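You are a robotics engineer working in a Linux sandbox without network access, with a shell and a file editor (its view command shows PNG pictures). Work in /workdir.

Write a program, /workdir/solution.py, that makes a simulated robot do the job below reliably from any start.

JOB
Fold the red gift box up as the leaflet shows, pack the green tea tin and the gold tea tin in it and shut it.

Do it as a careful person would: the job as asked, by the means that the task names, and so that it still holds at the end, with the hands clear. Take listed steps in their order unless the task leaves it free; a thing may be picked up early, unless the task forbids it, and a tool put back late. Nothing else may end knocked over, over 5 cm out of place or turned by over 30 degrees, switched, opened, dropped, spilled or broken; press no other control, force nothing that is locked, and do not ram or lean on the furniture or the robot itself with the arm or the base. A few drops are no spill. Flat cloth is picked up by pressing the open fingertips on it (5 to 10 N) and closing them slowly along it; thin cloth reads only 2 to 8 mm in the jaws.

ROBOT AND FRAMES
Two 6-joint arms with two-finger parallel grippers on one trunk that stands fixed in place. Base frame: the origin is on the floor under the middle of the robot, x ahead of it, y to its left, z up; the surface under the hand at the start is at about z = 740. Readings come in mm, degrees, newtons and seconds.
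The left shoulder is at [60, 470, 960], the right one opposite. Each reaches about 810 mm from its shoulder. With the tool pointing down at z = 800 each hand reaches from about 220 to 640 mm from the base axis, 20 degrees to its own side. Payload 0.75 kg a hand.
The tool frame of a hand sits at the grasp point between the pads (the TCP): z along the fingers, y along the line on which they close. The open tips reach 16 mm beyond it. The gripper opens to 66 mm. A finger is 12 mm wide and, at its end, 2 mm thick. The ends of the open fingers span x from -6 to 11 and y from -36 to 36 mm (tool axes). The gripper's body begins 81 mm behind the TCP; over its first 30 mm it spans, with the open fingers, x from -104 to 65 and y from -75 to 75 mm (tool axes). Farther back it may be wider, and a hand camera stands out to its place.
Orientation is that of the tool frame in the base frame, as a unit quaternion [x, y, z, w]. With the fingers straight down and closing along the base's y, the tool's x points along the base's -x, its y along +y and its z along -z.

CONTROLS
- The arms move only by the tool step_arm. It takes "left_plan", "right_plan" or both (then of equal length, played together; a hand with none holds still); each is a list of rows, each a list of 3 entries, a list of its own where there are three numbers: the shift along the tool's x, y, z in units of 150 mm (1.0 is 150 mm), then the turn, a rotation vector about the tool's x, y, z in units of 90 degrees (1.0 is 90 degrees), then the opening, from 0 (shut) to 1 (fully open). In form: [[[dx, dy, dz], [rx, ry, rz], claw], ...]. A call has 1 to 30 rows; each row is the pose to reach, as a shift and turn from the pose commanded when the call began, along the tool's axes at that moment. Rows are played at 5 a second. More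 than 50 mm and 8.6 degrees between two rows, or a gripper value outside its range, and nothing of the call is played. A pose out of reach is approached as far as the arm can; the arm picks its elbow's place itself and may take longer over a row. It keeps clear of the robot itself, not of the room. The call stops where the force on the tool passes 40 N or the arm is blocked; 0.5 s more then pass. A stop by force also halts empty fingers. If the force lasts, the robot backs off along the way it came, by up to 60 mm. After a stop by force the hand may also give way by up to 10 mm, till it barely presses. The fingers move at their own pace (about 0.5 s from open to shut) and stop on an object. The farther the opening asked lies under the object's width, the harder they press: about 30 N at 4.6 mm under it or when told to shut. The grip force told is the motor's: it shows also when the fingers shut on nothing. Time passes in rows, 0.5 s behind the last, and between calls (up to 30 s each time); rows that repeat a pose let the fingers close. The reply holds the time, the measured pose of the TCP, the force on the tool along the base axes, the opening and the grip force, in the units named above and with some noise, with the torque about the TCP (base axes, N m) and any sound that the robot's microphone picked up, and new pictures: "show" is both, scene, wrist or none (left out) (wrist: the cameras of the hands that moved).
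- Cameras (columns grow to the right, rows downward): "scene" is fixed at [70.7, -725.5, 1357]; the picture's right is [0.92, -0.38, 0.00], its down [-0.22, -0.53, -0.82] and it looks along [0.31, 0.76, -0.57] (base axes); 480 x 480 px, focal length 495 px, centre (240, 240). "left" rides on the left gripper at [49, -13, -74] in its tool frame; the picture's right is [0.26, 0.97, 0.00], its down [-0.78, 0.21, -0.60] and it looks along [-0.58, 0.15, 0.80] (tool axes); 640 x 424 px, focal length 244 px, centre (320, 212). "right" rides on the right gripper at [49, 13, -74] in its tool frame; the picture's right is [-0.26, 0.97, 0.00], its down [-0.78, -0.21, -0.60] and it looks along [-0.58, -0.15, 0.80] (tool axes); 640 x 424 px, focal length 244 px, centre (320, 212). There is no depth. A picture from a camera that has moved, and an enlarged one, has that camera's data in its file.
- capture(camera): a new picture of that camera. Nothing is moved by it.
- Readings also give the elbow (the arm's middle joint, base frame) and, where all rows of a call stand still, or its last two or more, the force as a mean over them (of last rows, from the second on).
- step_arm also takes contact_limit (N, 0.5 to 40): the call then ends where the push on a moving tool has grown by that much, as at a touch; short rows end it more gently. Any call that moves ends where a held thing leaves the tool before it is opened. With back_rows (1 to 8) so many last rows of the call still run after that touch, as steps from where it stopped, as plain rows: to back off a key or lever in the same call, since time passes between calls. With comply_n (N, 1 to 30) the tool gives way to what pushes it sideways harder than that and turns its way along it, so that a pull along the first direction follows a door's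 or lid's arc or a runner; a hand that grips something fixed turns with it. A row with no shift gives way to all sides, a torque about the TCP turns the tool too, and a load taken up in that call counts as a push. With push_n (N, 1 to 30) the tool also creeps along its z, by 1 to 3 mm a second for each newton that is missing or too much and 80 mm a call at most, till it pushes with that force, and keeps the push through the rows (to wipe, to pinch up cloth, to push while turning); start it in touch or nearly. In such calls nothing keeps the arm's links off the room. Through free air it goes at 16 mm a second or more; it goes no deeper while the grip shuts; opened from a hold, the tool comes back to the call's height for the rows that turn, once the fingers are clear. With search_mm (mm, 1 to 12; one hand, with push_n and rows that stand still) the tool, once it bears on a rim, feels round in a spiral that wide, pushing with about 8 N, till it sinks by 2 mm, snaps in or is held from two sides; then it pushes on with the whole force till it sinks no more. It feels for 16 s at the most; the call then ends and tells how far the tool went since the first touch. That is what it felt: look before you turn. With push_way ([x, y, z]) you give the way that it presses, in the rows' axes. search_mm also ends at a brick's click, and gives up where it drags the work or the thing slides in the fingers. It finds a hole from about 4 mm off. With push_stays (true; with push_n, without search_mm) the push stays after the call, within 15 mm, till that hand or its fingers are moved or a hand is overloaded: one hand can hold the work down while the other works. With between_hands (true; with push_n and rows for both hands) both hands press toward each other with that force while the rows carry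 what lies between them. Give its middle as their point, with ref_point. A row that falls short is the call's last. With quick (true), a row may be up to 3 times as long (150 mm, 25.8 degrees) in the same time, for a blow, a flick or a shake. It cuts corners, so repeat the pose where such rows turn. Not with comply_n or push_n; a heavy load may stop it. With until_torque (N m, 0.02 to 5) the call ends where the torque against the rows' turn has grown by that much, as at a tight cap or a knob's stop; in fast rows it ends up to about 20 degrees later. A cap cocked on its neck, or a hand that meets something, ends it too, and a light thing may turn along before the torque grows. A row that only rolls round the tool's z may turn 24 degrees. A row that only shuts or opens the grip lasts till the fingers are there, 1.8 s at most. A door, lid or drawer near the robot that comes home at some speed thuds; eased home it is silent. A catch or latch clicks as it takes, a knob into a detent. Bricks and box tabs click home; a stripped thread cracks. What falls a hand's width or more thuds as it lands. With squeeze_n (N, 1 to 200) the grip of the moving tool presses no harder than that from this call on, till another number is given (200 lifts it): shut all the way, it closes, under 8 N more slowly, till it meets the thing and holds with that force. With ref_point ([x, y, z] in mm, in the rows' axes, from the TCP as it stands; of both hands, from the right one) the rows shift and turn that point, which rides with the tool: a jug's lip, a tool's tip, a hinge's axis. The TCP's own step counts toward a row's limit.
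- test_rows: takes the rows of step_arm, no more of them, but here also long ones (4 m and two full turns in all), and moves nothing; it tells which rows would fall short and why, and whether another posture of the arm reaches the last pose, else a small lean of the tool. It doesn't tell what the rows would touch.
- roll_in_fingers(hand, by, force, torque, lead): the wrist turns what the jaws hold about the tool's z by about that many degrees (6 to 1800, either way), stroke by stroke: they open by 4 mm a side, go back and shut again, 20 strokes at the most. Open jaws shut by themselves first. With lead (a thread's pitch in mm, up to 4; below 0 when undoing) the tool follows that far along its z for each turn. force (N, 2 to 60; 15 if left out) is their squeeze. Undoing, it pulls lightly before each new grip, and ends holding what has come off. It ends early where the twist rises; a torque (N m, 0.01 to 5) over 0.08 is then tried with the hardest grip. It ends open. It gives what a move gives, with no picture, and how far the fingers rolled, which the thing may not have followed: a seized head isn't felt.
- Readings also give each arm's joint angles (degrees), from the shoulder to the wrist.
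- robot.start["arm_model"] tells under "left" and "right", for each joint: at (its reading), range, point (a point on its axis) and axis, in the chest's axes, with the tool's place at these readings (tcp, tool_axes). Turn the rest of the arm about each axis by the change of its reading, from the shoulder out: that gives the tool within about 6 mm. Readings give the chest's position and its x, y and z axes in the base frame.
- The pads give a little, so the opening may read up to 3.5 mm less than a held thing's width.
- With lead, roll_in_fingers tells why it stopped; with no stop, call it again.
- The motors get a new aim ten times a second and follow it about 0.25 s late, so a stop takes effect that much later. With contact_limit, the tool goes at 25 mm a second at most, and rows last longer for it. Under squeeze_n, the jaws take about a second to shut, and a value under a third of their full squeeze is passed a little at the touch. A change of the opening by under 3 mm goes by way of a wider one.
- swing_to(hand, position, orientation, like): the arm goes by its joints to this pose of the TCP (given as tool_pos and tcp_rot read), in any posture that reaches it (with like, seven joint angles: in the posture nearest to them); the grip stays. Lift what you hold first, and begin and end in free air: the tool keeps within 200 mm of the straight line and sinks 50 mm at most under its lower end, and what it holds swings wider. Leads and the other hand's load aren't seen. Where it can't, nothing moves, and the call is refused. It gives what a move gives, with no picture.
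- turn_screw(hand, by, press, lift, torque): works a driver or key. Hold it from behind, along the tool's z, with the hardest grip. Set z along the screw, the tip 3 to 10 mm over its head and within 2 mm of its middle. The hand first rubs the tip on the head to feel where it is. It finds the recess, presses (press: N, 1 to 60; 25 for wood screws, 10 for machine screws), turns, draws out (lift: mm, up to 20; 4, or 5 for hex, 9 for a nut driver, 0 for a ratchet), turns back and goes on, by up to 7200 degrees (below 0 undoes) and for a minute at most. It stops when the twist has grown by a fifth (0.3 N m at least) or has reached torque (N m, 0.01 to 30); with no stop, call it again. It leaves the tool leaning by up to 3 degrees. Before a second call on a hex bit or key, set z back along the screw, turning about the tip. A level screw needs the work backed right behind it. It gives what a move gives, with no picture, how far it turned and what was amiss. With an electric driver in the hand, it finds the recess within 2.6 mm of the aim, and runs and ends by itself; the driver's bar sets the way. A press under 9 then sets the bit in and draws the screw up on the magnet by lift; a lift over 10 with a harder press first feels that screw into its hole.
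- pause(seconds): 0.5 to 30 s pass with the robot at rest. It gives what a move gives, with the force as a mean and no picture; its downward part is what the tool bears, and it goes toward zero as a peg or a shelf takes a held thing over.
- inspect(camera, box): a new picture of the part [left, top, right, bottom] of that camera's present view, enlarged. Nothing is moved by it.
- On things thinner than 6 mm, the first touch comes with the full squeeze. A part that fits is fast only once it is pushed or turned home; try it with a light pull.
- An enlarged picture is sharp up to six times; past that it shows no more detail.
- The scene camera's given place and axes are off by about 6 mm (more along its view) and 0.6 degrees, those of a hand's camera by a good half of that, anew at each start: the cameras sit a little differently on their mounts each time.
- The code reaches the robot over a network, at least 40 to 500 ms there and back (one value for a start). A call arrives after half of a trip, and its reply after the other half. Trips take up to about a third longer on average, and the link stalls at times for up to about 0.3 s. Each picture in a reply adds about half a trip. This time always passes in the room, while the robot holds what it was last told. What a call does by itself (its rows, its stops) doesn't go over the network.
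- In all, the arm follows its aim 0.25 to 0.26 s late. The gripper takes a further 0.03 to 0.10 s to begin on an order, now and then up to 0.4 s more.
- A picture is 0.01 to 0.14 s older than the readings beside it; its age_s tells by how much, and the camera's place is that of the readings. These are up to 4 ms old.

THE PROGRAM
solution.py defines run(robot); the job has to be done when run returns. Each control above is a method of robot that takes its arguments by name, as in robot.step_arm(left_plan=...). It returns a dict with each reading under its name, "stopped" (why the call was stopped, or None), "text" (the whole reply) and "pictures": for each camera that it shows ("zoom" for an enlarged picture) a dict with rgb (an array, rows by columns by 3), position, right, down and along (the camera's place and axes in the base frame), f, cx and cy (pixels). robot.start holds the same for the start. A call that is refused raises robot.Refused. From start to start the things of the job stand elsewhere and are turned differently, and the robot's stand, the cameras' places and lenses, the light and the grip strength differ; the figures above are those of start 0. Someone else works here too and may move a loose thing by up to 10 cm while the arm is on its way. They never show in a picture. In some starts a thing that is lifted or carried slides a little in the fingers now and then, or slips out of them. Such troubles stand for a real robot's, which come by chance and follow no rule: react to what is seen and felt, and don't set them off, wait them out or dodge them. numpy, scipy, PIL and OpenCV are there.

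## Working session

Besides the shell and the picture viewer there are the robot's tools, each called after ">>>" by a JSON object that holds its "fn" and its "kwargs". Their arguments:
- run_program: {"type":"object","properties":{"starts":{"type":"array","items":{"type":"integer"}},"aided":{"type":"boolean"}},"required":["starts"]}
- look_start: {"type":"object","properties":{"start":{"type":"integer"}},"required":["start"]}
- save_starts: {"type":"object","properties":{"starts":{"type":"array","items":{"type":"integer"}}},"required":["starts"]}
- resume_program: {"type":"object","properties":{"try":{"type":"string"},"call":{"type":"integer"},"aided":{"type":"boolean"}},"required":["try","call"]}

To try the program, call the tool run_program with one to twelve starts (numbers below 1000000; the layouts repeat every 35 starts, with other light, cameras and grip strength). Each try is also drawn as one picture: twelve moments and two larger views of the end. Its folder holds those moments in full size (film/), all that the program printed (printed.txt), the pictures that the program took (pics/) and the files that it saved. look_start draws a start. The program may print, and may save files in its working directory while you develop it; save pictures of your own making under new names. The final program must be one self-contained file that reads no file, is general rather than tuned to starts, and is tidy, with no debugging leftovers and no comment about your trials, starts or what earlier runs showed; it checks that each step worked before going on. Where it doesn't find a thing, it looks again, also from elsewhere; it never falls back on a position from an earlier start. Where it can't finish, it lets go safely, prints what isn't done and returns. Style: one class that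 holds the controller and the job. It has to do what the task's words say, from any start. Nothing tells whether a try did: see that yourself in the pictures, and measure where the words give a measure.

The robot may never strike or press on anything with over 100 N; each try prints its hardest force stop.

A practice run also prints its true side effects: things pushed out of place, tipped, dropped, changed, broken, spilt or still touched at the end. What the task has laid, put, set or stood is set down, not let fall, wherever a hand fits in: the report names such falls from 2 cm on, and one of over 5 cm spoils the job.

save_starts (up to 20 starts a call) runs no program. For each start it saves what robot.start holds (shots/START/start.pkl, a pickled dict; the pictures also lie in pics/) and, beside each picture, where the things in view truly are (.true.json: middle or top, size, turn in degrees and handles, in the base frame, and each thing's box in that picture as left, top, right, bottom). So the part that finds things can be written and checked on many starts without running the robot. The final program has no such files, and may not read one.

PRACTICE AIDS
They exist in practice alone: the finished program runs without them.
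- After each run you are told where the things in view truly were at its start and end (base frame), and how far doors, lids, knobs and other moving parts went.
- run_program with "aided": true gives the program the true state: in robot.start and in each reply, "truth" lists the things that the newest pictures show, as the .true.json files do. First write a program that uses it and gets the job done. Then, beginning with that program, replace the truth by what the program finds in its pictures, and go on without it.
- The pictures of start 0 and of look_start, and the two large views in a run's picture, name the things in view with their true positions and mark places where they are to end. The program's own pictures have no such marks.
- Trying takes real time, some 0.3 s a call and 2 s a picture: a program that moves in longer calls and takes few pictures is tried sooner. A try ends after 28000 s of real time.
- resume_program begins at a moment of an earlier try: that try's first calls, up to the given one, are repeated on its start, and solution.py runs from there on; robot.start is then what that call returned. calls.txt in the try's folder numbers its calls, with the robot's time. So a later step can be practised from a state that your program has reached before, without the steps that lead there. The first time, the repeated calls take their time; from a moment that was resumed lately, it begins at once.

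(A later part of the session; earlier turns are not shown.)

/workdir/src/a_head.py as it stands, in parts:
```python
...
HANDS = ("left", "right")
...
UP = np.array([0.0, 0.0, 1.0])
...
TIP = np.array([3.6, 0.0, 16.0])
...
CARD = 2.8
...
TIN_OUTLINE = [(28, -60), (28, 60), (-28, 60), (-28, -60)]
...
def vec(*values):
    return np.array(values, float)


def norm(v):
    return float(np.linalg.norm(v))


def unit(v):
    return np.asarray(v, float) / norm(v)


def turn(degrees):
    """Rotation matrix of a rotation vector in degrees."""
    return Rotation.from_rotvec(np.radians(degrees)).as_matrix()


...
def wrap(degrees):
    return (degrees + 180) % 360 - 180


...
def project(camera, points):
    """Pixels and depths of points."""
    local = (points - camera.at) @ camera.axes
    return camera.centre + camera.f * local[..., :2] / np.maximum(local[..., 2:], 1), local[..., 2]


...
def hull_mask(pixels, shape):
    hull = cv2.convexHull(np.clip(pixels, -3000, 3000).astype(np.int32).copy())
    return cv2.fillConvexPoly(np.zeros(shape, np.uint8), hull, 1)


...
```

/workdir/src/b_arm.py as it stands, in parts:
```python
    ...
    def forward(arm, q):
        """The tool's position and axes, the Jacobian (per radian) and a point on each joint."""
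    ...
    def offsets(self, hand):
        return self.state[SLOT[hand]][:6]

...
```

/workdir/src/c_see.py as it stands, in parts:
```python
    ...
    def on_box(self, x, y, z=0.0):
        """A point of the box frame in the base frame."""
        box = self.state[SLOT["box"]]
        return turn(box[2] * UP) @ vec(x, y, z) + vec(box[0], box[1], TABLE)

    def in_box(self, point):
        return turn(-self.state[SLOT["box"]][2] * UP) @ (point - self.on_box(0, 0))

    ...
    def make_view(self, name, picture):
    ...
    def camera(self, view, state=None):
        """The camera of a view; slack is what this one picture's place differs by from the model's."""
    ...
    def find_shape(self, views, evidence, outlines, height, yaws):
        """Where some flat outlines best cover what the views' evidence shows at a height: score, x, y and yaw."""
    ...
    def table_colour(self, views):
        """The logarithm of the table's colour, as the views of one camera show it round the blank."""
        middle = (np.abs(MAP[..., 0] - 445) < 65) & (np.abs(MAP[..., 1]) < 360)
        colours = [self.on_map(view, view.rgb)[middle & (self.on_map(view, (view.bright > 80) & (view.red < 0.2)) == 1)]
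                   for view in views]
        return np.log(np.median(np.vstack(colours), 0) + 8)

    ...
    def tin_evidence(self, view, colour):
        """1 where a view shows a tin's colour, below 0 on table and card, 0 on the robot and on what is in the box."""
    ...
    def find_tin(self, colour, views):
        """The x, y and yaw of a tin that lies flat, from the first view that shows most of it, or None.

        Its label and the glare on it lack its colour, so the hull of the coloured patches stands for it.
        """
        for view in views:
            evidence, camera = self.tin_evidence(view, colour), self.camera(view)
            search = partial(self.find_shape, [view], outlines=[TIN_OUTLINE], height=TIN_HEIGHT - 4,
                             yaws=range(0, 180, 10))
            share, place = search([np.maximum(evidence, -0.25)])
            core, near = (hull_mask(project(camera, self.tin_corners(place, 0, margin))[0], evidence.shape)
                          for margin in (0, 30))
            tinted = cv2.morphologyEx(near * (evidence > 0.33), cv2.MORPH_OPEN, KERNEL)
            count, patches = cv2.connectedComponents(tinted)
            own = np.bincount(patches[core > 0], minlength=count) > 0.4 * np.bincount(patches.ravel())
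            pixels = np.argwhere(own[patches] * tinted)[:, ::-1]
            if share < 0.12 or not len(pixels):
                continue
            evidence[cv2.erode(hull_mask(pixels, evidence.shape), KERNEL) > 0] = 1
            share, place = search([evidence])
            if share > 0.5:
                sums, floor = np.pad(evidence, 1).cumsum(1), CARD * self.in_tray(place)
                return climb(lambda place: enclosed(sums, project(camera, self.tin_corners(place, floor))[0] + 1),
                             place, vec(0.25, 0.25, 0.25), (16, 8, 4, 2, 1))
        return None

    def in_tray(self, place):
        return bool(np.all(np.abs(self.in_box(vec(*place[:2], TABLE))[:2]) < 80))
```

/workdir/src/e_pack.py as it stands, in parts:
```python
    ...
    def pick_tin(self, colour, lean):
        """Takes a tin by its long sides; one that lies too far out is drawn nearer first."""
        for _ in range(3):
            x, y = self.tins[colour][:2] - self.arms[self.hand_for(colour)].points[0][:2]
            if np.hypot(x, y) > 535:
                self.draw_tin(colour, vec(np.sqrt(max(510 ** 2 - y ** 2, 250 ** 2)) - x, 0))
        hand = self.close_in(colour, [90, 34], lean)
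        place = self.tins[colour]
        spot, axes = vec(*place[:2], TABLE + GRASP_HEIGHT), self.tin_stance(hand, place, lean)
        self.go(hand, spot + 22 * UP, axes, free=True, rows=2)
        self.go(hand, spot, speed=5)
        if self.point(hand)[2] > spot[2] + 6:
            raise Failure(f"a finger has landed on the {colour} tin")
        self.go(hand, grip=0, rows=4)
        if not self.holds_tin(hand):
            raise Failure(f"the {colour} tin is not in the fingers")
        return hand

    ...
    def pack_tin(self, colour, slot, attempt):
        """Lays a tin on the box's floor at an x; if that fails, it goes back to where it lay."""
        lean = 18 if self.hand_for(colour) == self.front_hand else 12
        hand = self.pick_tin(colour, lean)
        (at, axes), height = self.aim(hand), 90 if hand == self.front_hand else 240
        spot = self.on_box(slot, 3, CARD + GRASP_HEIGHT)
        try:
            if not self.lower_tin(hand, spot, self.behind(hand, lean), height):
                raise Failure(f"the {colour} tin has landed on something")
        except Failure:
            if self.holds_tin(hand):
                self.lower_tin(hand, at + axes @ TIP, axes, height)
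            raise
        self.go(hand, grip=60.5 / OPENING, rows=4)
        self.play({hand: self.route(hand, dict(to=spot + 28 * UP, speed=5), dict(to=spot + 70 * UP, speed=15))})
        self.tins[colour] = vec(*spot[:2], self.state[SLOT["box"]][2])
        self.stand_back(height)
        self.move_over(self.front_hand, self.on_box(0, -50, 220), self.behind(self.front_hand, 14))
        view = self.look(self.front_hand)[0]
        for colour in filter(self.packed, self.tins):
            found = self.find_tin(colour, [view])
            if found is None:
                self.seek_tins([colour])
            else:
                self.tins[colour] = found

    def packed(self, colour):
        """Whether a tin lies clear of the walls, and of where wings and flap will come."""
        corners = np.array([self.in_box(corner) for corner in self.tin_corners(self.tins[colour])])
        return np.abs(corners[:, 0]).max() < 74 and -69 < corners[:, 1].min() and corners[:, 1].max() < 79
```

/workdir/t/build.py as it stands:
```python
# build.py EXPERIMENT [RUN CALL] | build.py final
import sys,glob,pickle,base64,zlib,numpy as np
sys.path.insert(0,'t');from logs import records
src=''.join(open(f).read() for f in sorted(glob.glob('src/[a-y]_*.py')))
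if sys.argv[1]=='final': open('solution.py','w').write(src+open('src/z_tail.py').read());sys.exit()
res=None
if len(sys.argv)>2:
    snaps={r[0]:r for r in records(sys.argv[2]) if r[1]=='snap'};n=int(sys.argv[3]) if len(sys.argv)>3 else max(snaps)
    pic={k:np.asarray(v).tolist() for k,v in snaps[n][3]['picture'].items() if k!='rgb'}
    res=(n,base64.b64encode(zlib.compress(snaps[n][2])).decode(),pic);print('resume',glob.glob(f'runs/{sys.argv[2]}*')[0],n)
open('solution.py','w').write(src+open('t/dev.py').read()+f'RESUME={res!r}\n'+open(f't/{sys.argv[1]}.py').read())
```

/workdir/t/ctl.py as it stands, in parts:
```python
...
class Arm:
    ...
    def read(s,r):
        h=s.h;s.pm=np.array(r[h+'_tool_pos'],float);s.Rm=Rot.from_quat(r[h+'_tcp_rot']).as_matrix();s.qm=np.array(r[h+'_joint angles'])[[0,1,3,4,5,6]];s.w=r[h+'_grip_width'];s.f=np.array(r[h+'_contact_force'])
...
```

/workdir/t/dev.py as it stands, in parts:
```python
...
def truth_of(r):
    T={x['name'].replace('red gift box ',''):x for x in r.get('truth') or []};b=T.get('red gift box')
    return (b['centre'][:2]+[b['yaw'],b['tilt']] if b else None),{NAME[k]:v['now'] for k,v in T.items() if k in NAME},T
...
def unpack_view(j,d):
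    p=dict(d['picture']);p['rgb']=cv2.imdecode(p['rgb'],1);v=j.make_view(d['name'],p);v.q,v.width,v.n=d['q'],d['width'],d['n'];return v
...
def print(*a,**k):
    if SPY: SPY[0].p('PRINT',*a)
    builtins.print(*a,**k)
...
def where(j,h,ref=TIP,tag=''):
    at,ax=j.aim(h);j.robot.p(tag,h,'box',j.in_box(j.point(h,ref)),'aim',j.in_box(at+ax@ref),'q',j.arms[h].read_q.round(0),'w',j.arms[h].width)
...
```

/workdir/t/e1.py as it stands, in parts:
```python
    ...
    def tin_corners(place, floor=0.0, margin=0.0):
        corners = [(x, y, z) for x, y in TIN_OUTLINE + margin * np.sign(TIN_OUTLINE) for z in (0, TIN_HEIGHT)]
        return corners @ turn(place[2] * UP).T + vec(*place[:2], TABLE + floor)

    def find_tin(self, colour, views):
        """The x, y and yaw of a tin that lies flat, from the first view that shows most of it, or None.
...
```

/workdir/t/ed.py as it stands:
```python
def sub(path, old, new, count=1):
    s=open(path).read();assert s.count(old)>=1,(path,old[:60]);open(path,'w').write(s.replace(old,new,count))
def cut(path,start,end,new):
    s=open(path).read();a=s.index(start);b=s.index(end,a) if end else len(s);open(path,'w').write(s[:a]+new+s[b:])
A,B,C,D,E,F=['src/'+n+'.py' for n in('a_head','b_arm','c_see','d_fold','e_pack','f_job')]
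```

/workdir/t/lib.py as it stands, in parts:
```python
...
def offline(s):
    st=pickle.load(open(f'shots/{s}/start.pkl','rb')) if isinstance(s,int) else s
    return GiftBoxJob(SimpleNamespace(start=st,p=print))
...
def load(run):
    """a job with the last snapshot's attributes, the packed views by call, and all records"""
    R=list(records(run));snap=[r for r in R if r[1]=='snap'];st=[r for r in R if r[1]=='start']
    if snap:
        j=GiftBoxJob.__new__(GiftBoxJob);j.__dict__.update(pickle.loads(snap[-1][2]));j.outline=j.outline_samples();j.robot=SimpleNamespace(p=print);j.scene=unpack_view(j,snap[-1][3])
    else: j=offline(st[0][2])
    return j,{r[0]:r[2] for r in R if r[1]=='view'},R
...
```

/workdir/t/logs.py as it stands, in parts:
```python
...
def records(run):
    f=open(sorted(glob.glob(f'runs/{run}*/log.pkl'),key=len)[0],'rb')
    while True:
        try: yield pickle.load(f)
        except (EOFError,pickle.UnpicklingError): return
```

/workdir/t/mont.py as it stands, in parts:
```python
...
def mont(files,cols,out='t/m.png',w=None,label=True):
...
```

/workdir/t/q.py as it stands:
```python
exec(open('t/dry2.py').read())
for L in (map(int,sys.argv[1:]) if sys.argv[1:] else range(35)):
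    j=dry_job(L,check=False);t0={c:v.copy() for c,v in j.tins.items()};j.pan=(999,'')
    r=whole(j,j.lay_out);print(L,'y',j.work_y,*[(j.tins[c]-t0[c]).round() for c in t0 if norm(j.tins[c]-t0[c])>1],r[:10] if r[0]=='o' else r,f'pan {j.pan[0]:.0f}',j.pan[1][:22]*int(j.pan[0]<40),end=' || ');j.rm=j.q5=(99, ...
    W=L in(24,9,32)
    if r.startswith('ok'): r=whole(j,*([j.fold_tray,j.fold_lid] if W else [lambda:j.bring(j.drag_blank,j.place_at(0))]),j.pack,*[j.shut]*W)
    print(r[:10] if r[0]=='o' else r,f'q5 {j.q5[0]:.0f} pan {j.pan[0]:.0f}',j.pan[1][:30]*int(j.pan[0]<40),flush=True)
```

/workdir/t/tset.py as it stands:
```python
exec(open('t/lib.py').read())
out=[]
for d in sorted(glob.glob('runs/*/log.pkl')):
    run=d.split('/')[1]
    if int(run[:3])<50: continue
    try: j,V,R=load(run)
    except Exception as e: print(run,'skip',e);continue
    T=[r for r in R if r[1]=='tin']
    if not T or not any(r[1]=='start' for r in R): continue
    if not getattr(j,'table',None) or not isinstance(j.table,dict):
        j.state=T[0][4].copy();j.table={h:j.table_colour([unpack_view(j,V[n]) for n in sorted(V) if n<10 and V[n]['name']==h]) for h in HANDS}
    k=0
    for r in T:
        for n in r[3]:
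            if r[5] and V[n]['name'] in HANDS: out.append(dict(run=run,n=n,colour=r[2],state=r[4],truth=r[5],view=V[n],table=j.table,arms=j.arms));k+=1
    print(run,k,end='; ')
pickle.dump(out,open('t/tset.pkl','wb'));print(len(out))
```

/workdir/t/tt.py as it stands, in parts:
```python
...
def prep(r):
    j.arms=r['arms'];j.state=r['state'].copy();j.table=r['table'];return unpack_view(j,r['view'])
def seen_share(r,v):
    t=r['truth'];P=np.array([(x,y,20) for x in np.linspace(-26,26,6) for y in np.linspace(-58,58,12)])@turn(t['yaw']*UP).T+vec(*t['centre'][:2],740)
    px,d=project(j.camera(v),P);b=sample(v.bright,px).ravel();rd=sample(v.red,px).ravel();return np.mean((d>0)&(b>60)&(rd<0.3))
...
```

```bash
cd /workdir; cat > t/tb.py <<'EOF'
exec(open('t/lib.py').read())
S=pickle.load(open('t/tset.pkl','rb'));j=offline(0)
for run in sorted({r['run'] for r in S if r['run']>'058'}):
    R=list(records(run));L={r[5][0]:r for r in R if r[1]=='look' and len(r[5])==2};out=[];seen=set()
    for r in S:
        if r['run']==run and r['n'] in L and r['colour'] not in seen:
            b,a,T=truth_of({'truth':L[r['n']][6]});t=r['truth']
            if b is None: continue
            rel=turn(-b[2]*UP)@(vec(*t['centre'])-vec(*b[:2],0))
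            if abs(rel[:2]).max()>80: continue
            seen.add(r['colour'])
            j.arms=r['arms'];j.state=r['state'].copy();j.table=r['table'];p=j.find_tin(r['colour'],[unpack_view(j,r['view'])])
            C=np.array([j.in_box(c) for c in j.tin_corners(p)]);m=C.mean(0)
            out.append(f"{r['colour']} true {rel[0]:.0f},{rel[1]:.0f},{wrap(2*(t['yaw']-b[2]))/2:.0f} seen {m[0]:.0f},{m[1]:.0f} x{abs(C[:,0]).max():.0f} y{C[:,1].min():.0f}..{C[:,1].max():.0f}")
    if out: print(run,' | '.join(out))
EOF
python3 t/tb.py; cat > t/tf.py <<'EOF'
exec(open('t/lib.py').read())
TR=pickle.load(open('t/truth0.pkl','rb'));n=0
for L in range(35):
    j=offline(L);b=TR[L]['red gift box'];j.state[30:33]=b['centre'][:2]+[b['yaw']]
    for h in HANDS:
        v=j.make_view(h,j.robot.start['pictures'][h])
        try: j.table[h]=j.table_colour([v])
        except Exception: continue
        for c in('green','gold'):
            p=j.find_tin(c,[v])
            if p is not None:
                n+=1;d=norm(p[:2]-TR[L][c+' tea tin']['centre'][:2])
                if d>45: print(L,h,c,p,round(d))
print(n)
EOF
python3 t/tf.py 2>&1 | tail
```

```text
059_start20 green true -28,7,2 seen -30,10 x60 y-50..71 | gold true 31,7,0 seen 31,10 x60 y-50..70
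059_start22 green true -29,11,1 seen -29,12 x58 y-49..72 | gold true 30,5,0 seen 30,7 x59 y-53..67
059_start25 green true -28,6,1 seen -29,8 x58 y-52..69 | gold true 31,3,0 seen 31,6 x59 y-55..66
059_start9 green true -28,9,-1 seen -29,13 x58 y-47..74 | gold true 30,-2,-1 seen 30,-0 x59 y-60..60
062_start0 green true -29,5,1 seen -30,9 x59 y-52..69 | gold true 32,4,0 seen 33,8 x62 y-52..69
062_start1 green true -29,6,-2 seen -31,9 x60 y-52..69 | gold true 32,14,0 seen 33,18 x61 y-43..78
062_start15 green true -27,-0,0 seen -28,2 x56 y-58..62 | gold true 31,3,2 seen 32,6 x61 y-55..66
062_start2 green true -28,-0,1 seen -29,-1 x58 y-62..59 | gold true 32,7,0 seen 33,5 x61 y-55..65
062_start21 green true -29,12,2 seen -30,14 x60 y-46..75 | gold true 31,0,0 seen 32,3 x61 y-57..63
062_start32 green true -28,4,-1 seen -28,4 x58 y-57..64 | gold true 32,-1,0 seen 33,2 x61 y-59..62
062_start34 green true -30,6,0 seen -30,9 x58 y-51..69 | gold true 31,2,1 seen 32,6 x61 y-55..66
062_start7 green true -30,8,-1 seen -31,9 x59 y-51..69 | gold true 32,-2,0 seen 31,1 x60 y-59..62
062_start8 green true -29,3,1 seen -29,6 x58 y-55..67 | gold true 32,6,0 seen 32,9 x61 y-51..69
3 left green [467.  284.5 139.8] 45
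5 right gold [ 400. -350.   90.] 62
12 right gold [ 384.8 -596.   121. ] 410
20 right gold [ 606.5 -285.2  114.5] 51
22 right green [389.2 317.8  69.8] 68
22 right gold [ 417.2 -361.5   76.8] 49
25 right gold [ 681.5 -369.2   15. ] 75
28 left green [614.2 405.  117.5] 45
31 right gold [ 660.8 -281.     6. ] 52
57
```

```bash
cd /workdir; for s in 21 34; do sed -n '/SNAP pack the green tin #0/,/SNAP shut\|gold tin #1/p' runs/062_start$s/out.txt | sed 's/s+=.*|/|/' | cut -c1-110; done; python3 - <<'EOF'
exec(open('t/lib.py').read())
R=list(records('062_start34'))
for r in R:
    if r[1]=='look' and r[0]>230:
        b,a,T=truth_of({'truth':r[6]});print(r[0],len(r[5]),b,[(k,v['centre']) for k,v in T.items() if 'tin' in k and abs(v['centre'][1])<90])
EOF
```

```text
[237] SNAP pack the green tin #0 t=622
[240]    TIN green [434.0, 421.0, 750.0] 11.0 0 err [-1.5  0.5 -0.8] 
[242]    TIN green [434.0, 421.0, 750.0] 11.0 0 err [-2.   9.   0.8] 
[255]    T [411.0, 4.0, 178.0, 0] | err [ 1.5 -2.   0.5] 
[255]    TIN green [440.0, -9.0, 753.0] 0.0 0 err [ 4.2 -5.   0. ] 
[260]    T [411.0, 4.0, 178.0, 0] | err [ 1.4 -1.8  0.6] 
[260] SNAP move the box #0 t=675
[268]    T [403.0, 1.0, -180.0, 0] | err [ 1.2 -1.8  0.3] 
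[268] SNAP pack the gold tin #0 t=690
[270]    TIN gold [394.0, -341.0, 750.0] 90.0 0 err [ 3.  0. -1.] 
[272]    TIN gold [394.0, -341.0, 750.0] 90.0 0 err [-4.   0.8  0. ] 
[286]    T [399.0, 1.0, 180.0, 0] | err [ 2.3 -2.3 -0.4] 
[286]    TIN green [440.0, -9.0, 753.0] 2.0 0 err [ 2.2 -5.5  2.8] 
[286]    TIN gold [368.0, 1.0, 753.0] -180.0 0 err [-13.8  -1.5  -7.8] TIN MISS
[291]    T [399.0, 1.0, 180.0, 0] | err [ 1.9 -2.  -0.3] 
[291] SNAP pack the gold tin #1 t=746
[240] SNAP pack the green tin #0 t=652
[242]    TIN green [371.0, 437.0, 750.0] 113.0 0 err [ 9. -3.  1.] 
[244]    TIN green [371.0, 437.0, 750.0] 113.0 0 err [ 6.5 -4.   0.8] 
[257]    T [405.0, 8.0, 179.0, 0] | err [ 5.8 -4.8 -0.5] 
[257]    TIN green [435.0, 1.0, 753.0] -1.0 0 err [ 5.2 -8.   0.2] 
[262]    T [405.0, 8.0, 179.0, 0] | err [ 5.9 -4.5 -0.6] 
[262] SNAP move the box #0 t=703
[270]    T [399.0, 2.0, -180.0, 0] | err [ 5.5 -4.5 -0.2] 
[270] SNAP pack the gold tin #0 t=719
[272]    TIN gold [524.0, -368.0, 750.0] 89.0 0 err [ 3.5 -4.   0.5] 
[274]    TIN gold [524.0, -368.0, 750.0] 89.0 0 err [ 0. -4. -1.] 
[288]    T [396.0, 2.0, 180.0, 0] | err [ 5.9 -5.6 -0.6] 
[288]    TIN green [436.0, -3.0, 753.0] 0.0 0 err [ 6.  -8.8  0.2] 
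[288]    TIN gold [365.0, 0.0, 753.0] -179.0 0 err [ 4.5 -8.2  1.8] 
[293]    T [396.0, 2.0, 180.0, 0] | err [ 5.4 -4.7 -0.6] 
[293] SNAP shut the lid #0 t=776
232 3 [397.0, 132.0, -179.0, 0] []
240 3 [400.0, 7.0, -180.0, 0] []
257 2 [405.0, 8.0, 179.0, 0] [('green tea tin', [435.0, 1.0, 753.0])]
262 3 [405.0, 8.0, 179.0, 0] [('green tea tin', [435.0, 1.0, 753.0])]
270 3 [399.0, 2.0, -180.0, 0] [('green tea tin', [429.0, -3.0, 753.0])]
288 2 [396.0, 2.0, 180.0, 0] [('green tea tin', [436.0, -3.0, 753.0]), ('gold tea tin', [365.0, 0.0, 753.0])]
293 3 [396.0, 2.0, 180.0, 0] [('green tea tin', [436.0, -3.0, 753.0]), ('gold tea tin', [365.0, 0.0, 753.0])]
301 2 [397.0, 1.0, -180.0, 0] [('green tea tin', [437.0, -3.0, 753.0]), ('gold tea tin', [365.0, -1.0, 753.0])]
312 3 [398.0, -1.0, 180.0, 0] [('green tea tin', [438.0, -5.0, 753.0]), ('gold tea tin', [367.0, -2.0, 753.0])]
```

```bash
cd /workdir; sed -i "s/if r\['run'\]==run and r\['n'\] in L and r\['colour'\] not in seen:/if r['run']==run and r['n'] in L and r['n']<312+20*('32' in run) and r['colour']=='green':/" t/tb.py; python3 t/tb.py | sed 's/green//g' | awk -F'|' '{print substr($1,1,12),$2}'; python3 - <<'EOF'
exec(open('t/lib.py').read())
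ims=[]
for L,h in((12,'right'),(25,'right'),(22,'right'),(5,'right')):
    j=offline(L);ims.append(j.robot.start['pictures'][h]['rgb'])
mont(ims,2,w=450)
EOF
```

```text
059_start20  
059_start22    true -41,10,2 seen -40,12 x70 y-48..73
059_start25    true -38,5,1 seen -39,7 x68 y-54..67
059_start9     true -40,12,-3 seen -40,13 x71 y-48..74
062_start0     true -39,4,2 seen -38,7 x69 y-54..69
062_start1     true -40,4,1 seen -40,7 x70 y-53..68
062_start15    true -40,-5,4 seen -39,-1 x71 y-63..61
062_start2     true -38,-3,2 seen -38,-4 x69 y-65..57
062_start21    true -41,10,2 seen -41,12 x72 y-49..74
062_start32    true -39,1,2 seen -39,2 x69 y-59..63
062_start34    true -40,5,0 seen -39,8 x68 y-53..68
062_start7     true -39,9,-3 seen -38,11 x69 y-50..73
062_start8     true -38,1,1 seen -37,4 x66 y-56..65
```

View /workdir/t/m.png

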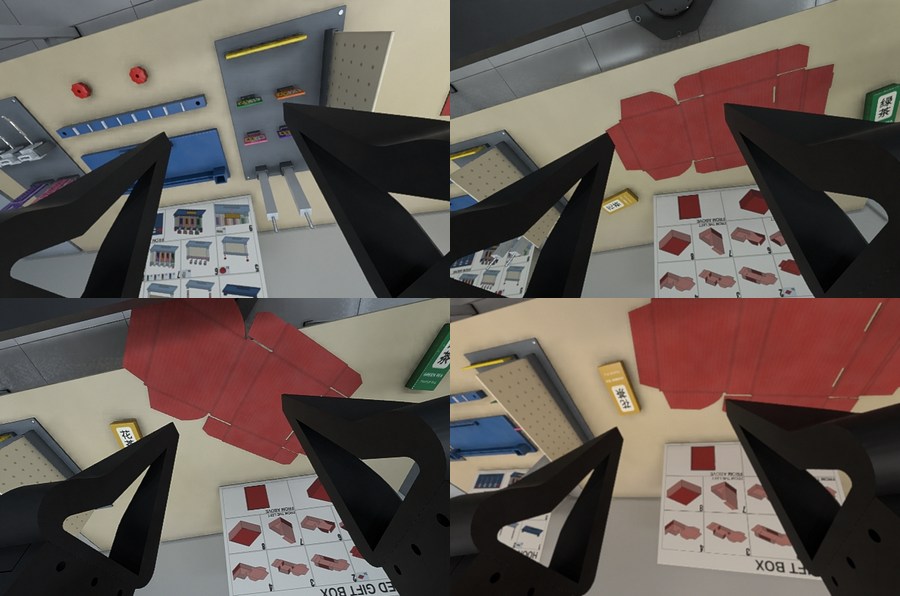

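```bash
cd /workdir; cat > t/ts.py <<'EOF'
import sys;__name__='x'
exec(open('t/tt.py').read())
T=[];N=[]
for r in S[int(sys.argv[1])::2]:
    v=prep(r);t=r['truth'];ev=j.tin_evidence(v,r['colour']);e=np.where(ev==1,1,np.clip(ev,-0.25,0)).astype('f4');tag=f"{r['run']}:{r['n']}:{r['colour']}"
    if seen_share(r,v)>0.7:
        s,p=j.find_shape([v],[e],[TIN_OUTLINE],16,range(0,180,10));T.append((round(float(s),2),tag,round(norm(p[:2]-t['centre'][:2]))))
    if r['n']<30:
        e[hull_mask(project(j.camera(v),j.tin_corners(vec(*t['centre'][:2],t['yaw']),0,25))[0],e.shape)>0]=-0.25
        s,p=j.find_shape([v],[e],[TIN_OUTLINE],16,range(0,180,10));N.append((round(float(s),2),tag,p))
print(sorted(T)[:7],'\n',sorted(T,key=lambda a:-a[2])[:3],'\n',sorted(N,key=lambda a:-a[0])[:5])
EOF
python3 t/ts.py 0 > t/o1.txt & python3 t/ts.py 1 > t/o2.txt; wait; cat t/o1.txt t/o2.txt
```

```text
[(0.14, '062_start21:328:gold', 3), (0.2, '062_start15:429:green', 4), (0.21, '062_start15:249:green', 11), (0.22, '055_start4:217:green', 7), (0.23, '062_start0:244:green', 1), (0.23, '062_start15:280:green', 12), (0.23, '062_start8:275:green', 5)] 
 [(0.37, '062_start8:337:gold', 20), (0.27, '062_start2:254:green', 16), (0.39, '062_start15:304:gold', 15)] 
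 [(0.21, '062_start8:16:gold', array([ 408., -628.,   10.])), (0.17, '058_start16:16:gold', array([ 450., -628.,   10.])), (0.17, '062_start24:15:gold', array([ 342., -526.,   10.])), (0.15, '062_start21:15:gold', array([ 348., -580.,   10.])), (0.06, '062_start24:21:gold', array([ 696., -688.,   80.]))]
[(0.13, '052_start4:16:gold', 1), (0.17, '062_start15:372:gold', 4), (0.2, '055_start13:224:green', 10), (0.2, '055_start4:240:green', 9), (0.21, '062_start8:306:green', 5), (0.22, '059_start20:343:green', 13), (0.22, '062_start15:317:gold', 7)] 
 [(0.28, '062_start2:285:green', 17), (0.44, '062_start2:242:green', 16), (0.29, '059_start20:311:green', 15)] 
 [(0.21, '059_start8:16:gold', array([ 408., -628.,   10.])), (0.19, '052_start4:20:gold', array([ 396., -628.,   10.])), (0.17, '055_start16:16:gold', array([ 450., -628.,   10.])), (0.14, '053_start7:16:gold', array([ 348., -580.,   10.])), (0.11, '052_start4:24:gold', array([ 402., -628.,   10.]))]
```

```bash
cd /workdir; cat > t/e1.py <<'EOF'
exec(open('t/ed.py').read())
sub(C,"search([np.maximum(evidence, -0.25)])","search([np.where(evidence == 1, 1, np.clip(evidence, -0.25, 0))])")
sub(C,"if share < 0.12 or","if share < 0.08 or")
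EOF
python3 t/e1.py; cat > t/ta.py <<'EOF'
import sys;__name__='x'
exec(open('t/tt.py').read())
prev=None;out=[]
for r in S:
    if r['run']<'059': continue
    v=prep(r);t=r['truth'];at,ax=j.forward(j.arms[v.name],v.q+j.offsets(v.name))[:2];h=(at+ax@TIP)[2]-740
    if h<110 and abs(t['centre'][1])>150:
        p=j.find_tin(r['colour'],[v])
        if p is None: print('none',r['run'],r['n']);continue
        way=unit(ax[:,2]*[1,1,0]);d=vec(*(p[:2]-t['centre'][:2]),0);e=(round(d@way),round(d@np.cross(UP,way)))
        if h<50: out.append(f"{r['run'][9:]}{r['colour'][1]}{prev}{e}".replace(' ',''))
        prev=e
print(' '.join(out))
EOF
cat > t/tn.py <<'EOF'
import sys;__name__='x'
exec(open('t/tt.py').read())
F=j.tin_evidence;n=0
for r in S:
    if r['n']<30:
        v=prep(r);t=r['truth']
        def ev(v,c):
            e=F(v,c);e[hull_mask(project(j.camera(v),j.tin_corners(vec(*t['centre'][:2],t['yaw']),0,25))[0],e.shape)>0]=-1;return e
        j.tin_evidence=ev;p=j.find_tin(r['colour'],[v]);n+=1
        if p is not None: print('false',r['run'],r['n'],r['colour'],p)
print(n,'masked views')
EOF
python3 t/ta.py > t/o1.txt & python3 t/tn.py > t/o2.txt; wait; cat t/o1.txt t/o2.txt
```

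```text
none 059_start20 293
none 062_start0 237
20r(-10,4)(-4,3) 20r(-4,5)(-7,6) 20o(8,3)(7,5) 22r(-4,5)(-5,5) 22o(8,6)(7,7) 25r(-2,6)(-3,5) 25o(-4,1)(-4,1) 9r(-5,-3)(-4,-3) 9o(-2,-1)(2,-1) 0o(0,-1)(1,0) 0r(-2,0)(-1,0) 0o(1,-1)(1,-1) 1o(7,-2)(5,-1) 1r(6,1)(2,2) 1o(8,2)(8,1) 15o(0,-1)(-1,-2) 15r(6,2)(7,3) 15o(-1,-2)(0,-3) 2o(-3,-3)(-3,-4) 2r(9,-6)(10,-5) 2o(-2,-5)(-3,-6) 21o(0,-1)(1,-1) 21r(-1,-1)(-9,0) 21o(1,0)(1,0) 32r(6,-1)(8,-1) 32r(6,-3)(8,-1) 32o(5,0)(0,0) 34o(4,3)(3,3) 34r(7,-6)(4,-6) 34o(3,-4)(2,-4) 7r(6,2)(5,2) 7r(6,0)(8,-1) 7o(3,6)(-2,-6) 8o(1,-5)(0,-6) 8r(3,5)(3,5) 8o(12,2)(12,2)
324 masked views
```

```bash
cd /workdir; cat > t/e1.py <<'EOF'
exec(open('t/ed.py').read())
sub(E,"if np.hypot(x, y) > 535:","if np.hypot(x, y) > 535 and not self.in_tray(self.tins[colour]):")
sub(E,"max() < 74 and -69 < corners[:, 1].min() and corners[:, 1].max() < 79","max() < 75 and -69 < corners[:, 1].min() and corners[:, 1].max() < 82")
sub(E,"self.on_box(slot, 3, CARD","self.on_box(slot, 2, CARD")
EOF
python3 t/e1.py; python3 t/tt.py old; python3 t/q.py 24 8 | cut -c1-150; python3 t/build.py all
```

```text
old n 465 rms [4.7 3.8 0.8] 
 miss 0 [] 
 bad 2 ['053_start4:227:green[  0. -32.  -2.]', '062_start0:402:gold[23. -3. -2.]'] 
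 false 0 []
24 y 40 [220.   0.   5.] ok room 9  pan 15 rail pick_tin<clear_ti || ok room 8  q5 19 pan 2 rail close_in<draw_tin<pick_ti
8 y 30 [  0. -30.  76.] ok room 18 pan 68  || ok room 10 q5 19 pan 74 
```

>>> {"fn": "run_program", "kwargs": {"starts": [24,8,15,3,5,6,10,11,12,27], "aided": true}}

```text
start 24: the program ran to its end; ended at 907 s after 328 calls; force stops 0; side effects: none; picture: runs/063_start24/film.png
truly, at the start (base frame, mm): red gift box middle [512.0, 201.0, 741.0], turned 178.0 degrees; green tea tin middle [434.0, 468.0, 750.0], turned 15.0 degrees; gold tea tin middle [358.0, -303.0, 750.0], turned 85.0 degrees; red gift box right front ear middle [402.0, 312.0, 741.0], turned to -0.0 degrees (shut 90.0, open 0.0); red gift box right side middle [398.0, 204.0, 741.0], turned to -0.0 degrees (shut 90.0, open 0.0); red gift box right lid wing middle [402.0, -10.0, 741.0], turned to 0.0 degrees (shut 90.0, open 0.0); red gift box right back ear middle [395.0, 97.0, 741.0], turned to 0.0 degrees (shut 90.0, open 0.0); red gift box wall top middle [516.0, 339.0, 741.0], turned to -0.0 degrees (shut 90.0, open 0.0); red gift box front wall middle [515.0, 309.0, 741.0], turned to -0.0 degrees (shut 90.0, open 0.0); red gift box inner wall middle [517.0, 368.0, 741.0], turned to -0.0 degrees (shut 90.0, open 0.0); red gift box lid middle [505.0, -10.0, 741.0], turned to 0.0 degrees (shut 90.0, open 0.0); red gift box lid flap middle [502.0, -109.0, 741.0], turned to 0.0 degrees (shut 90.0, open 0.0); red gift box back wall middle [508.0, 93.0, 741.0], turned to -0.0 degrees (shut 90.0, open 0.0); red gift box left front ear middle [628.0, 305.0, 741.0], turned to -0.0 degrees (shut 90.0, open 0.0); red gift box left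 side middle [625.0, 197.0, 741.0], turned to -0.0 degrees (shut 90.0, open 0.0); red gift box left lid wing middle [607.0, -17.0, 741.0], turned to 0.0 degrees (shut 90.0, open 0.0)
truly, at the end (base frame, mm): red gift box inside top [409.0, 0.0, 743.0], turned -179.0 degrees; red gift box wall top middle [409.0, 80.0, 795.0], turned to 82.8 degrees (shut 90.0, open 0.0); red gift box front wall middle [409.0, 84.0, 768.0], turned to 89.5 degrees (shut 90.0, open 0.0); dotted back panel middle [470.0, -420.0, 812.0], turned 0.0 degrees; red gift box inner wall middle [409.0, 77.0, 769.0], turned to 96.3 degrees (shut 90.0, open 0.0); red gift box lid flap middle [409.0, 72.0, 766.0], turned to 85.1 degrees (shut 90.0, open 0.0); red gift box lid middle [410.0, -5.0, 791.0], turned to 94.7 degrees (shut 90.0, open 0.0); red gift box left lid wing middle [488.0, -2.0, 771.0], turned to 99.2 degrees (shut 90.0, open 0.0); red gift box left side middle [496.0, 3.0, 768.0], turned to 90.5 degrees (shut 90.0, open 0.0); red gift box right lid wing middle [330.0, -3.0, 771.0], turned to 97.9 degrees (shut 90.0, open 0.0); red gift box right side middle [323.0, 1.0, 768.0], turned to 89.7 degrees (shut 90.0, open 0.0); red gift box back wall middle [410.0, -81.0, 768.0], turned to 87.8 degrees (shut 90.0, open 0.0); front sign middle [335.0, -525.0, 764.0], turned -90.0 degrees; upright middle [605.0, -495.0, 829.0], turned -90.0 degrees; upright middle [605.0, -555.0, 829.0], turned -90.0 degrees; gift box leaflet middle [755.0, 17.0, 873.0], turned -93.0 degrees
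truly, parts that move: red gift box right front ear turns from 90 (shut) to 0 (open) degrees: -0 at the start, -54.7 to 162 on the way, 89.6 at the end; red gift box right side turns from 90 (shut) to 0 (open) degrees: -0 at the start, -0 to 155 on the way, 89.7 at the end; red gift box right lid wing turns from 90 (shut) to 0 (open) degrees: 0 at the start, 0 to 172 on the way, 97.9 at the end; red gift box right back ear turns from 90 (shut) to 0 (open) degrees: 0 at the start, -59.5 to 160.8 on the way, 89.5 at the end; red gift box wall top turns from 90 (shut) to 0 (open) degrees: -0 at the start, -0 to 98.1 on the way, 82.8 at the end; red gift box front wall turns from 90 (shut) to 0 (open) degrees: -0 at the start, -0 to 90.5 on the way, 89.5 at the end; red gift box inner wall turns from 90 (shut) to 0 (open) degrees: -0 at the start, -0 to 98.2 on the way, 96.3 at the end; red gift box lid turns from 90 (shut) to 0 (open) degrees: 0 at the start, -0.2 to 94.7 on the way, 94.7 at the end
The box is folded, packed and shut.

start 8: the program ran to its end; ended at 848 s after 330 calls; force stops 0; side effects: none; picture: runs/063_start8/film.png
truly, at the start (base frame, mm): red gift box middle [477.0, -16.0, 741.0], turned -161.0 degrees; green tea tin middle [624.0, 340.0, 750.0], turned -129.0 degrees; red gift box inside top [478.0, -18.0, 743.0], turned -161.0 degrees; gold tea tin middle [399.0, -350.0, 750.0], turned -166.0 degrees; red gift box right front ear middle [336.0, 50.0, 741.0], turned to -0.0 degrees (shut 90.0, open 0.0); red gift box inner wall middle [424.0, 143.0, 741.0], turned to -0.0 degrees (shut 90.0, open 0.0); red gift box wall top middle [433.0, 115.0, 741.0], turned to -0.0 degrees (shut 90.0, open 0.0); red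 gift box front wall middle [442.0, 86.0, 741.0], turned to -0.0 degrees (shut 90.0, open 0.0); red gift box right side middle [370.0, -52.0, 741.0], turned to -0.0 degrees (shut 90.0, open 0.0); red gift box left front ear middle [550.0, 122.0, 741.0], turned to -0.0 degrees (shut 90.0, open 0.0); red gift box right back ear middle [404.0, -154.0, 741.0], turned to 0.0 degrees (shut 90.0, open 0.0); red gift box left side middle [584.0, 20.0, 741.0], turned to -0.0 degrees (shut 90.0, open 0.0); red gift box back wall middle [512.0, -119.0, 741.0], turned to -0.0 degrees (shut 90.0, open 0.0); red gift box right lid wing middle [448.0, -252.0, 741.0], turned to 0.0 degrees (shut 90.0, open 0.0)
truly, at the end (base frame, mm): red gift box middle [394.0, -6.0, 741.0], turned 179.0 degrees; red gift box wall top middle [395.0, 72.0, 795.0], turned to 80.7 degrees (shut 90.0, open 0.0); red gift box front wall middle [395.0, 76.0, 768.0], turned to 89.5 degrees (shut 90.0, open 0.0); red gift box inner wall middle [395.0, 69.0, 769.0], turned to 98.5 degrees (shut 90.0, open 0.0); red gift box lid flap middle [395.0, 64.0, 766.0], turned to 85.1 degrees (shut 90.0, open 0.0); red gift box lid middle [394.0, -13.0, 791.0], turned to 94.7 degrees (shut 90.0, open 0.0); red gift box right lid wing middle [315.0, -9.0, 771.0], turned to 97.6 degrees (shut 90.0, open 0.0); red gift box right side middle [307.0, -5.0, 768.0], turned to 89.7 degrees (shut 90.0, open 0.0); red gift box left lid wing middle [473.0, -12.0, 771.0], turned to 97.7 degrees (shut 90.0, open 0.0); red gift box left side middle [480.0, -7.0, 768.0], turned to 90.2 degrees (shut 90.0, open 0.0); red gift box back wall middle [393.0, -89.0, 768.0], turned to 87.8 degrees (shut 90.0, open 0.0); dotted back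 panel middle [520.0, -520.0, 812.0], turned 0.0 degrees; red gift box right back ear middle [335.0, -84.0, 768.0], turned to 89.5 degrees (shut 90.0, open 0.0); front sign middle [385.0, -625.0, 764.0], turned -90.0 degrees; upright middle [655.0, -595.0, 829.0], turned -90.0 degrees; gift box leaflet middle [815.0, 63.0, 873.0], turned -93.0 degrees
truly, parts that move: red gift box right front ear turns from 90 (shut) to 0 (open) degrees: -0 at the start, -53.1 to 160.9 on the way, 89.6 at the end; red gift box inner wall turns from 90 (shut) to 0 (open) degrees: -0 at the start, -0 to 100.1 on the way, 98.5 at the end; red gift box wall top turns from 90 (shut) to 0 (open) degrees: -0 at the start, -0 to 97.3 on the way, 80.7 at the end; red gift box front wall turns from 90 (shut) to 0 (open) degrees: -0 at the start, -0.1 to 90.5 on the way, 89.5 at the end; red gift box right side turns from 90 (shut) to 0 (open) degrees: -0 at the start, -0 to 154.7 on the way, 89.7 at the end; red gift box left front ear turns from 90 (shut) to 0 (open) degrees: -0 at the start, -53.1 to 161.5 on the way, 89.6 at the end; red gift box right back ear turns from 90 (shut) to 0 (open) degrees: 0 at the start, -58.6 to 163.2 on the way, 89.5 at the end; red gift box left side turns from 90 (shut) to 0 (open) degrees: -0 at the start, -0 to 154.5 on the way, 90.2 at the end
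The box is folded, packed and shut.

start 15: the program ran to its end; ended at 951 s after 332 calls; force stops 0; side effects: none; picture: runs/063_start15/film.png
truly, at the start (base frame, mm): red gift box middle [380.0, 175.0, 741.0], turned -179.0 degrees; green tea tin middle [327.0, 466.0, 750.0], turned -126.0 degrees; red gift box inside top [380.0, 173.0, 743.0], turned -179.0 degrees; gold tea tin middle [426.0, -259.0, 750.0], turned 144.0 degrees; red gift box inner wall middle [377.0, 343.0, 741.0], turned to -0.0 degrees (shut 90.0, open 0.0); red gift box wall top middle [378.0, 313.0, 741.0], turned to -0.0 degrees (shut 90.0, open 0.0); red gift box right lid wing middle [280.0, -41.0, 741.0], turned to 0.0 degrees (shut 90.0, open 0.0); red gift box front wall middle [378.0, 283.0, 741.0], turned to -0.0 degrees (shut 90.0, open 0.0); red gift box right back ear middle [268.0, 66.0, 741.0], turned to 0.0 degrees (shut 90.0, open 0.0); red gift box lid middle [383.0, -36.0, 741.0], turned to 0.0 degrees (shut 90.0, open 0.0); red gift box back wall middle [381.0, 67.0, 741.0], turned to -0.0 degrees (shut 90.0, open 0.0); red gift box right front ear middle [265.0, 281.0, 741.0], turned to -0.0 degrees (shut 90.0, open 0.0); red gift box left front ear middle [491.0, 284.0, 741.0], turned to -0.0 degrees (shut 90.0, open 0.0); red gift box lid flap middle [384.0, -135.0, 741.0], turned to 0.0 degrees (shut 90.0, open 0.0); red gift box right side middle [266.0, 173.0, 741.0], turned to -0.0 degrees (shut 90.0, open 0.0); red gift box left lid wing middle [485.0, -38.0, 741.0], turned to 0.0 degrees (shut 90.0, open 0.0)
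truly, at the end (base frame, mm): red gift box middle [403.0, 3.0, 741.0], turned -180.0 degrees; red gift box wall top middle [403.0, 81.0, 795.0], turned to 80.7 degrees (shut 90.0, open 0.0); dotted back panel middle [420.0, -420.0, 812.0], turned 0.0 degrees; red gift box front wall middle [403.0, 84.0, 768.0], turned to 89.5 degrees (shut 90.0, open 0.0); red gift box inner wall middle [403.0, 77.0, 769.0], turned to 98.4 degrees (shut 90.0, open 0.0); red gift box lid flap middle [403.0, 73.0, 766.0], turned to 85.2 degrees (shut 90.0, open 0.0); red gift box lid middle [403.0, -4.0, 791.0], turned to 94.6 degrees (shut 90.0, open 0.0); red gift box right lid wing middle [324.0, -3.0, 771.0], turned to 98.7 degrees (shut 90.0, open 0.0); red gift box left side middle [489.0, 3.0, 768.0], turned to 90.7 degrees (shut 90.0, open 0.0); red gift box right side middle [317.0, 2.0, 768.0], turned to 89.7 degrees (shut 90.0, open 0.0); orange ticket middle [365.0, -490.0, 766.0], turned -90.0 degrees; purple ticket middle [445.0, -490.0, 766.0], turned -90.0 degrees; red gift box back wall middle [404.0, -80.0, 768.0], turned to 87.8 degrees (shut 90.0, open 0.0); upright middle [555.0, -495.0, 829.0], turned -90.0 degrees; red gift box right back ear middle [346.0, -76.0, 768.0], turned to 89.5 degrees (shut 90.0, open 0.0); front sign middle [285.0, -525.0, 764.0], turned -90.0 degrees
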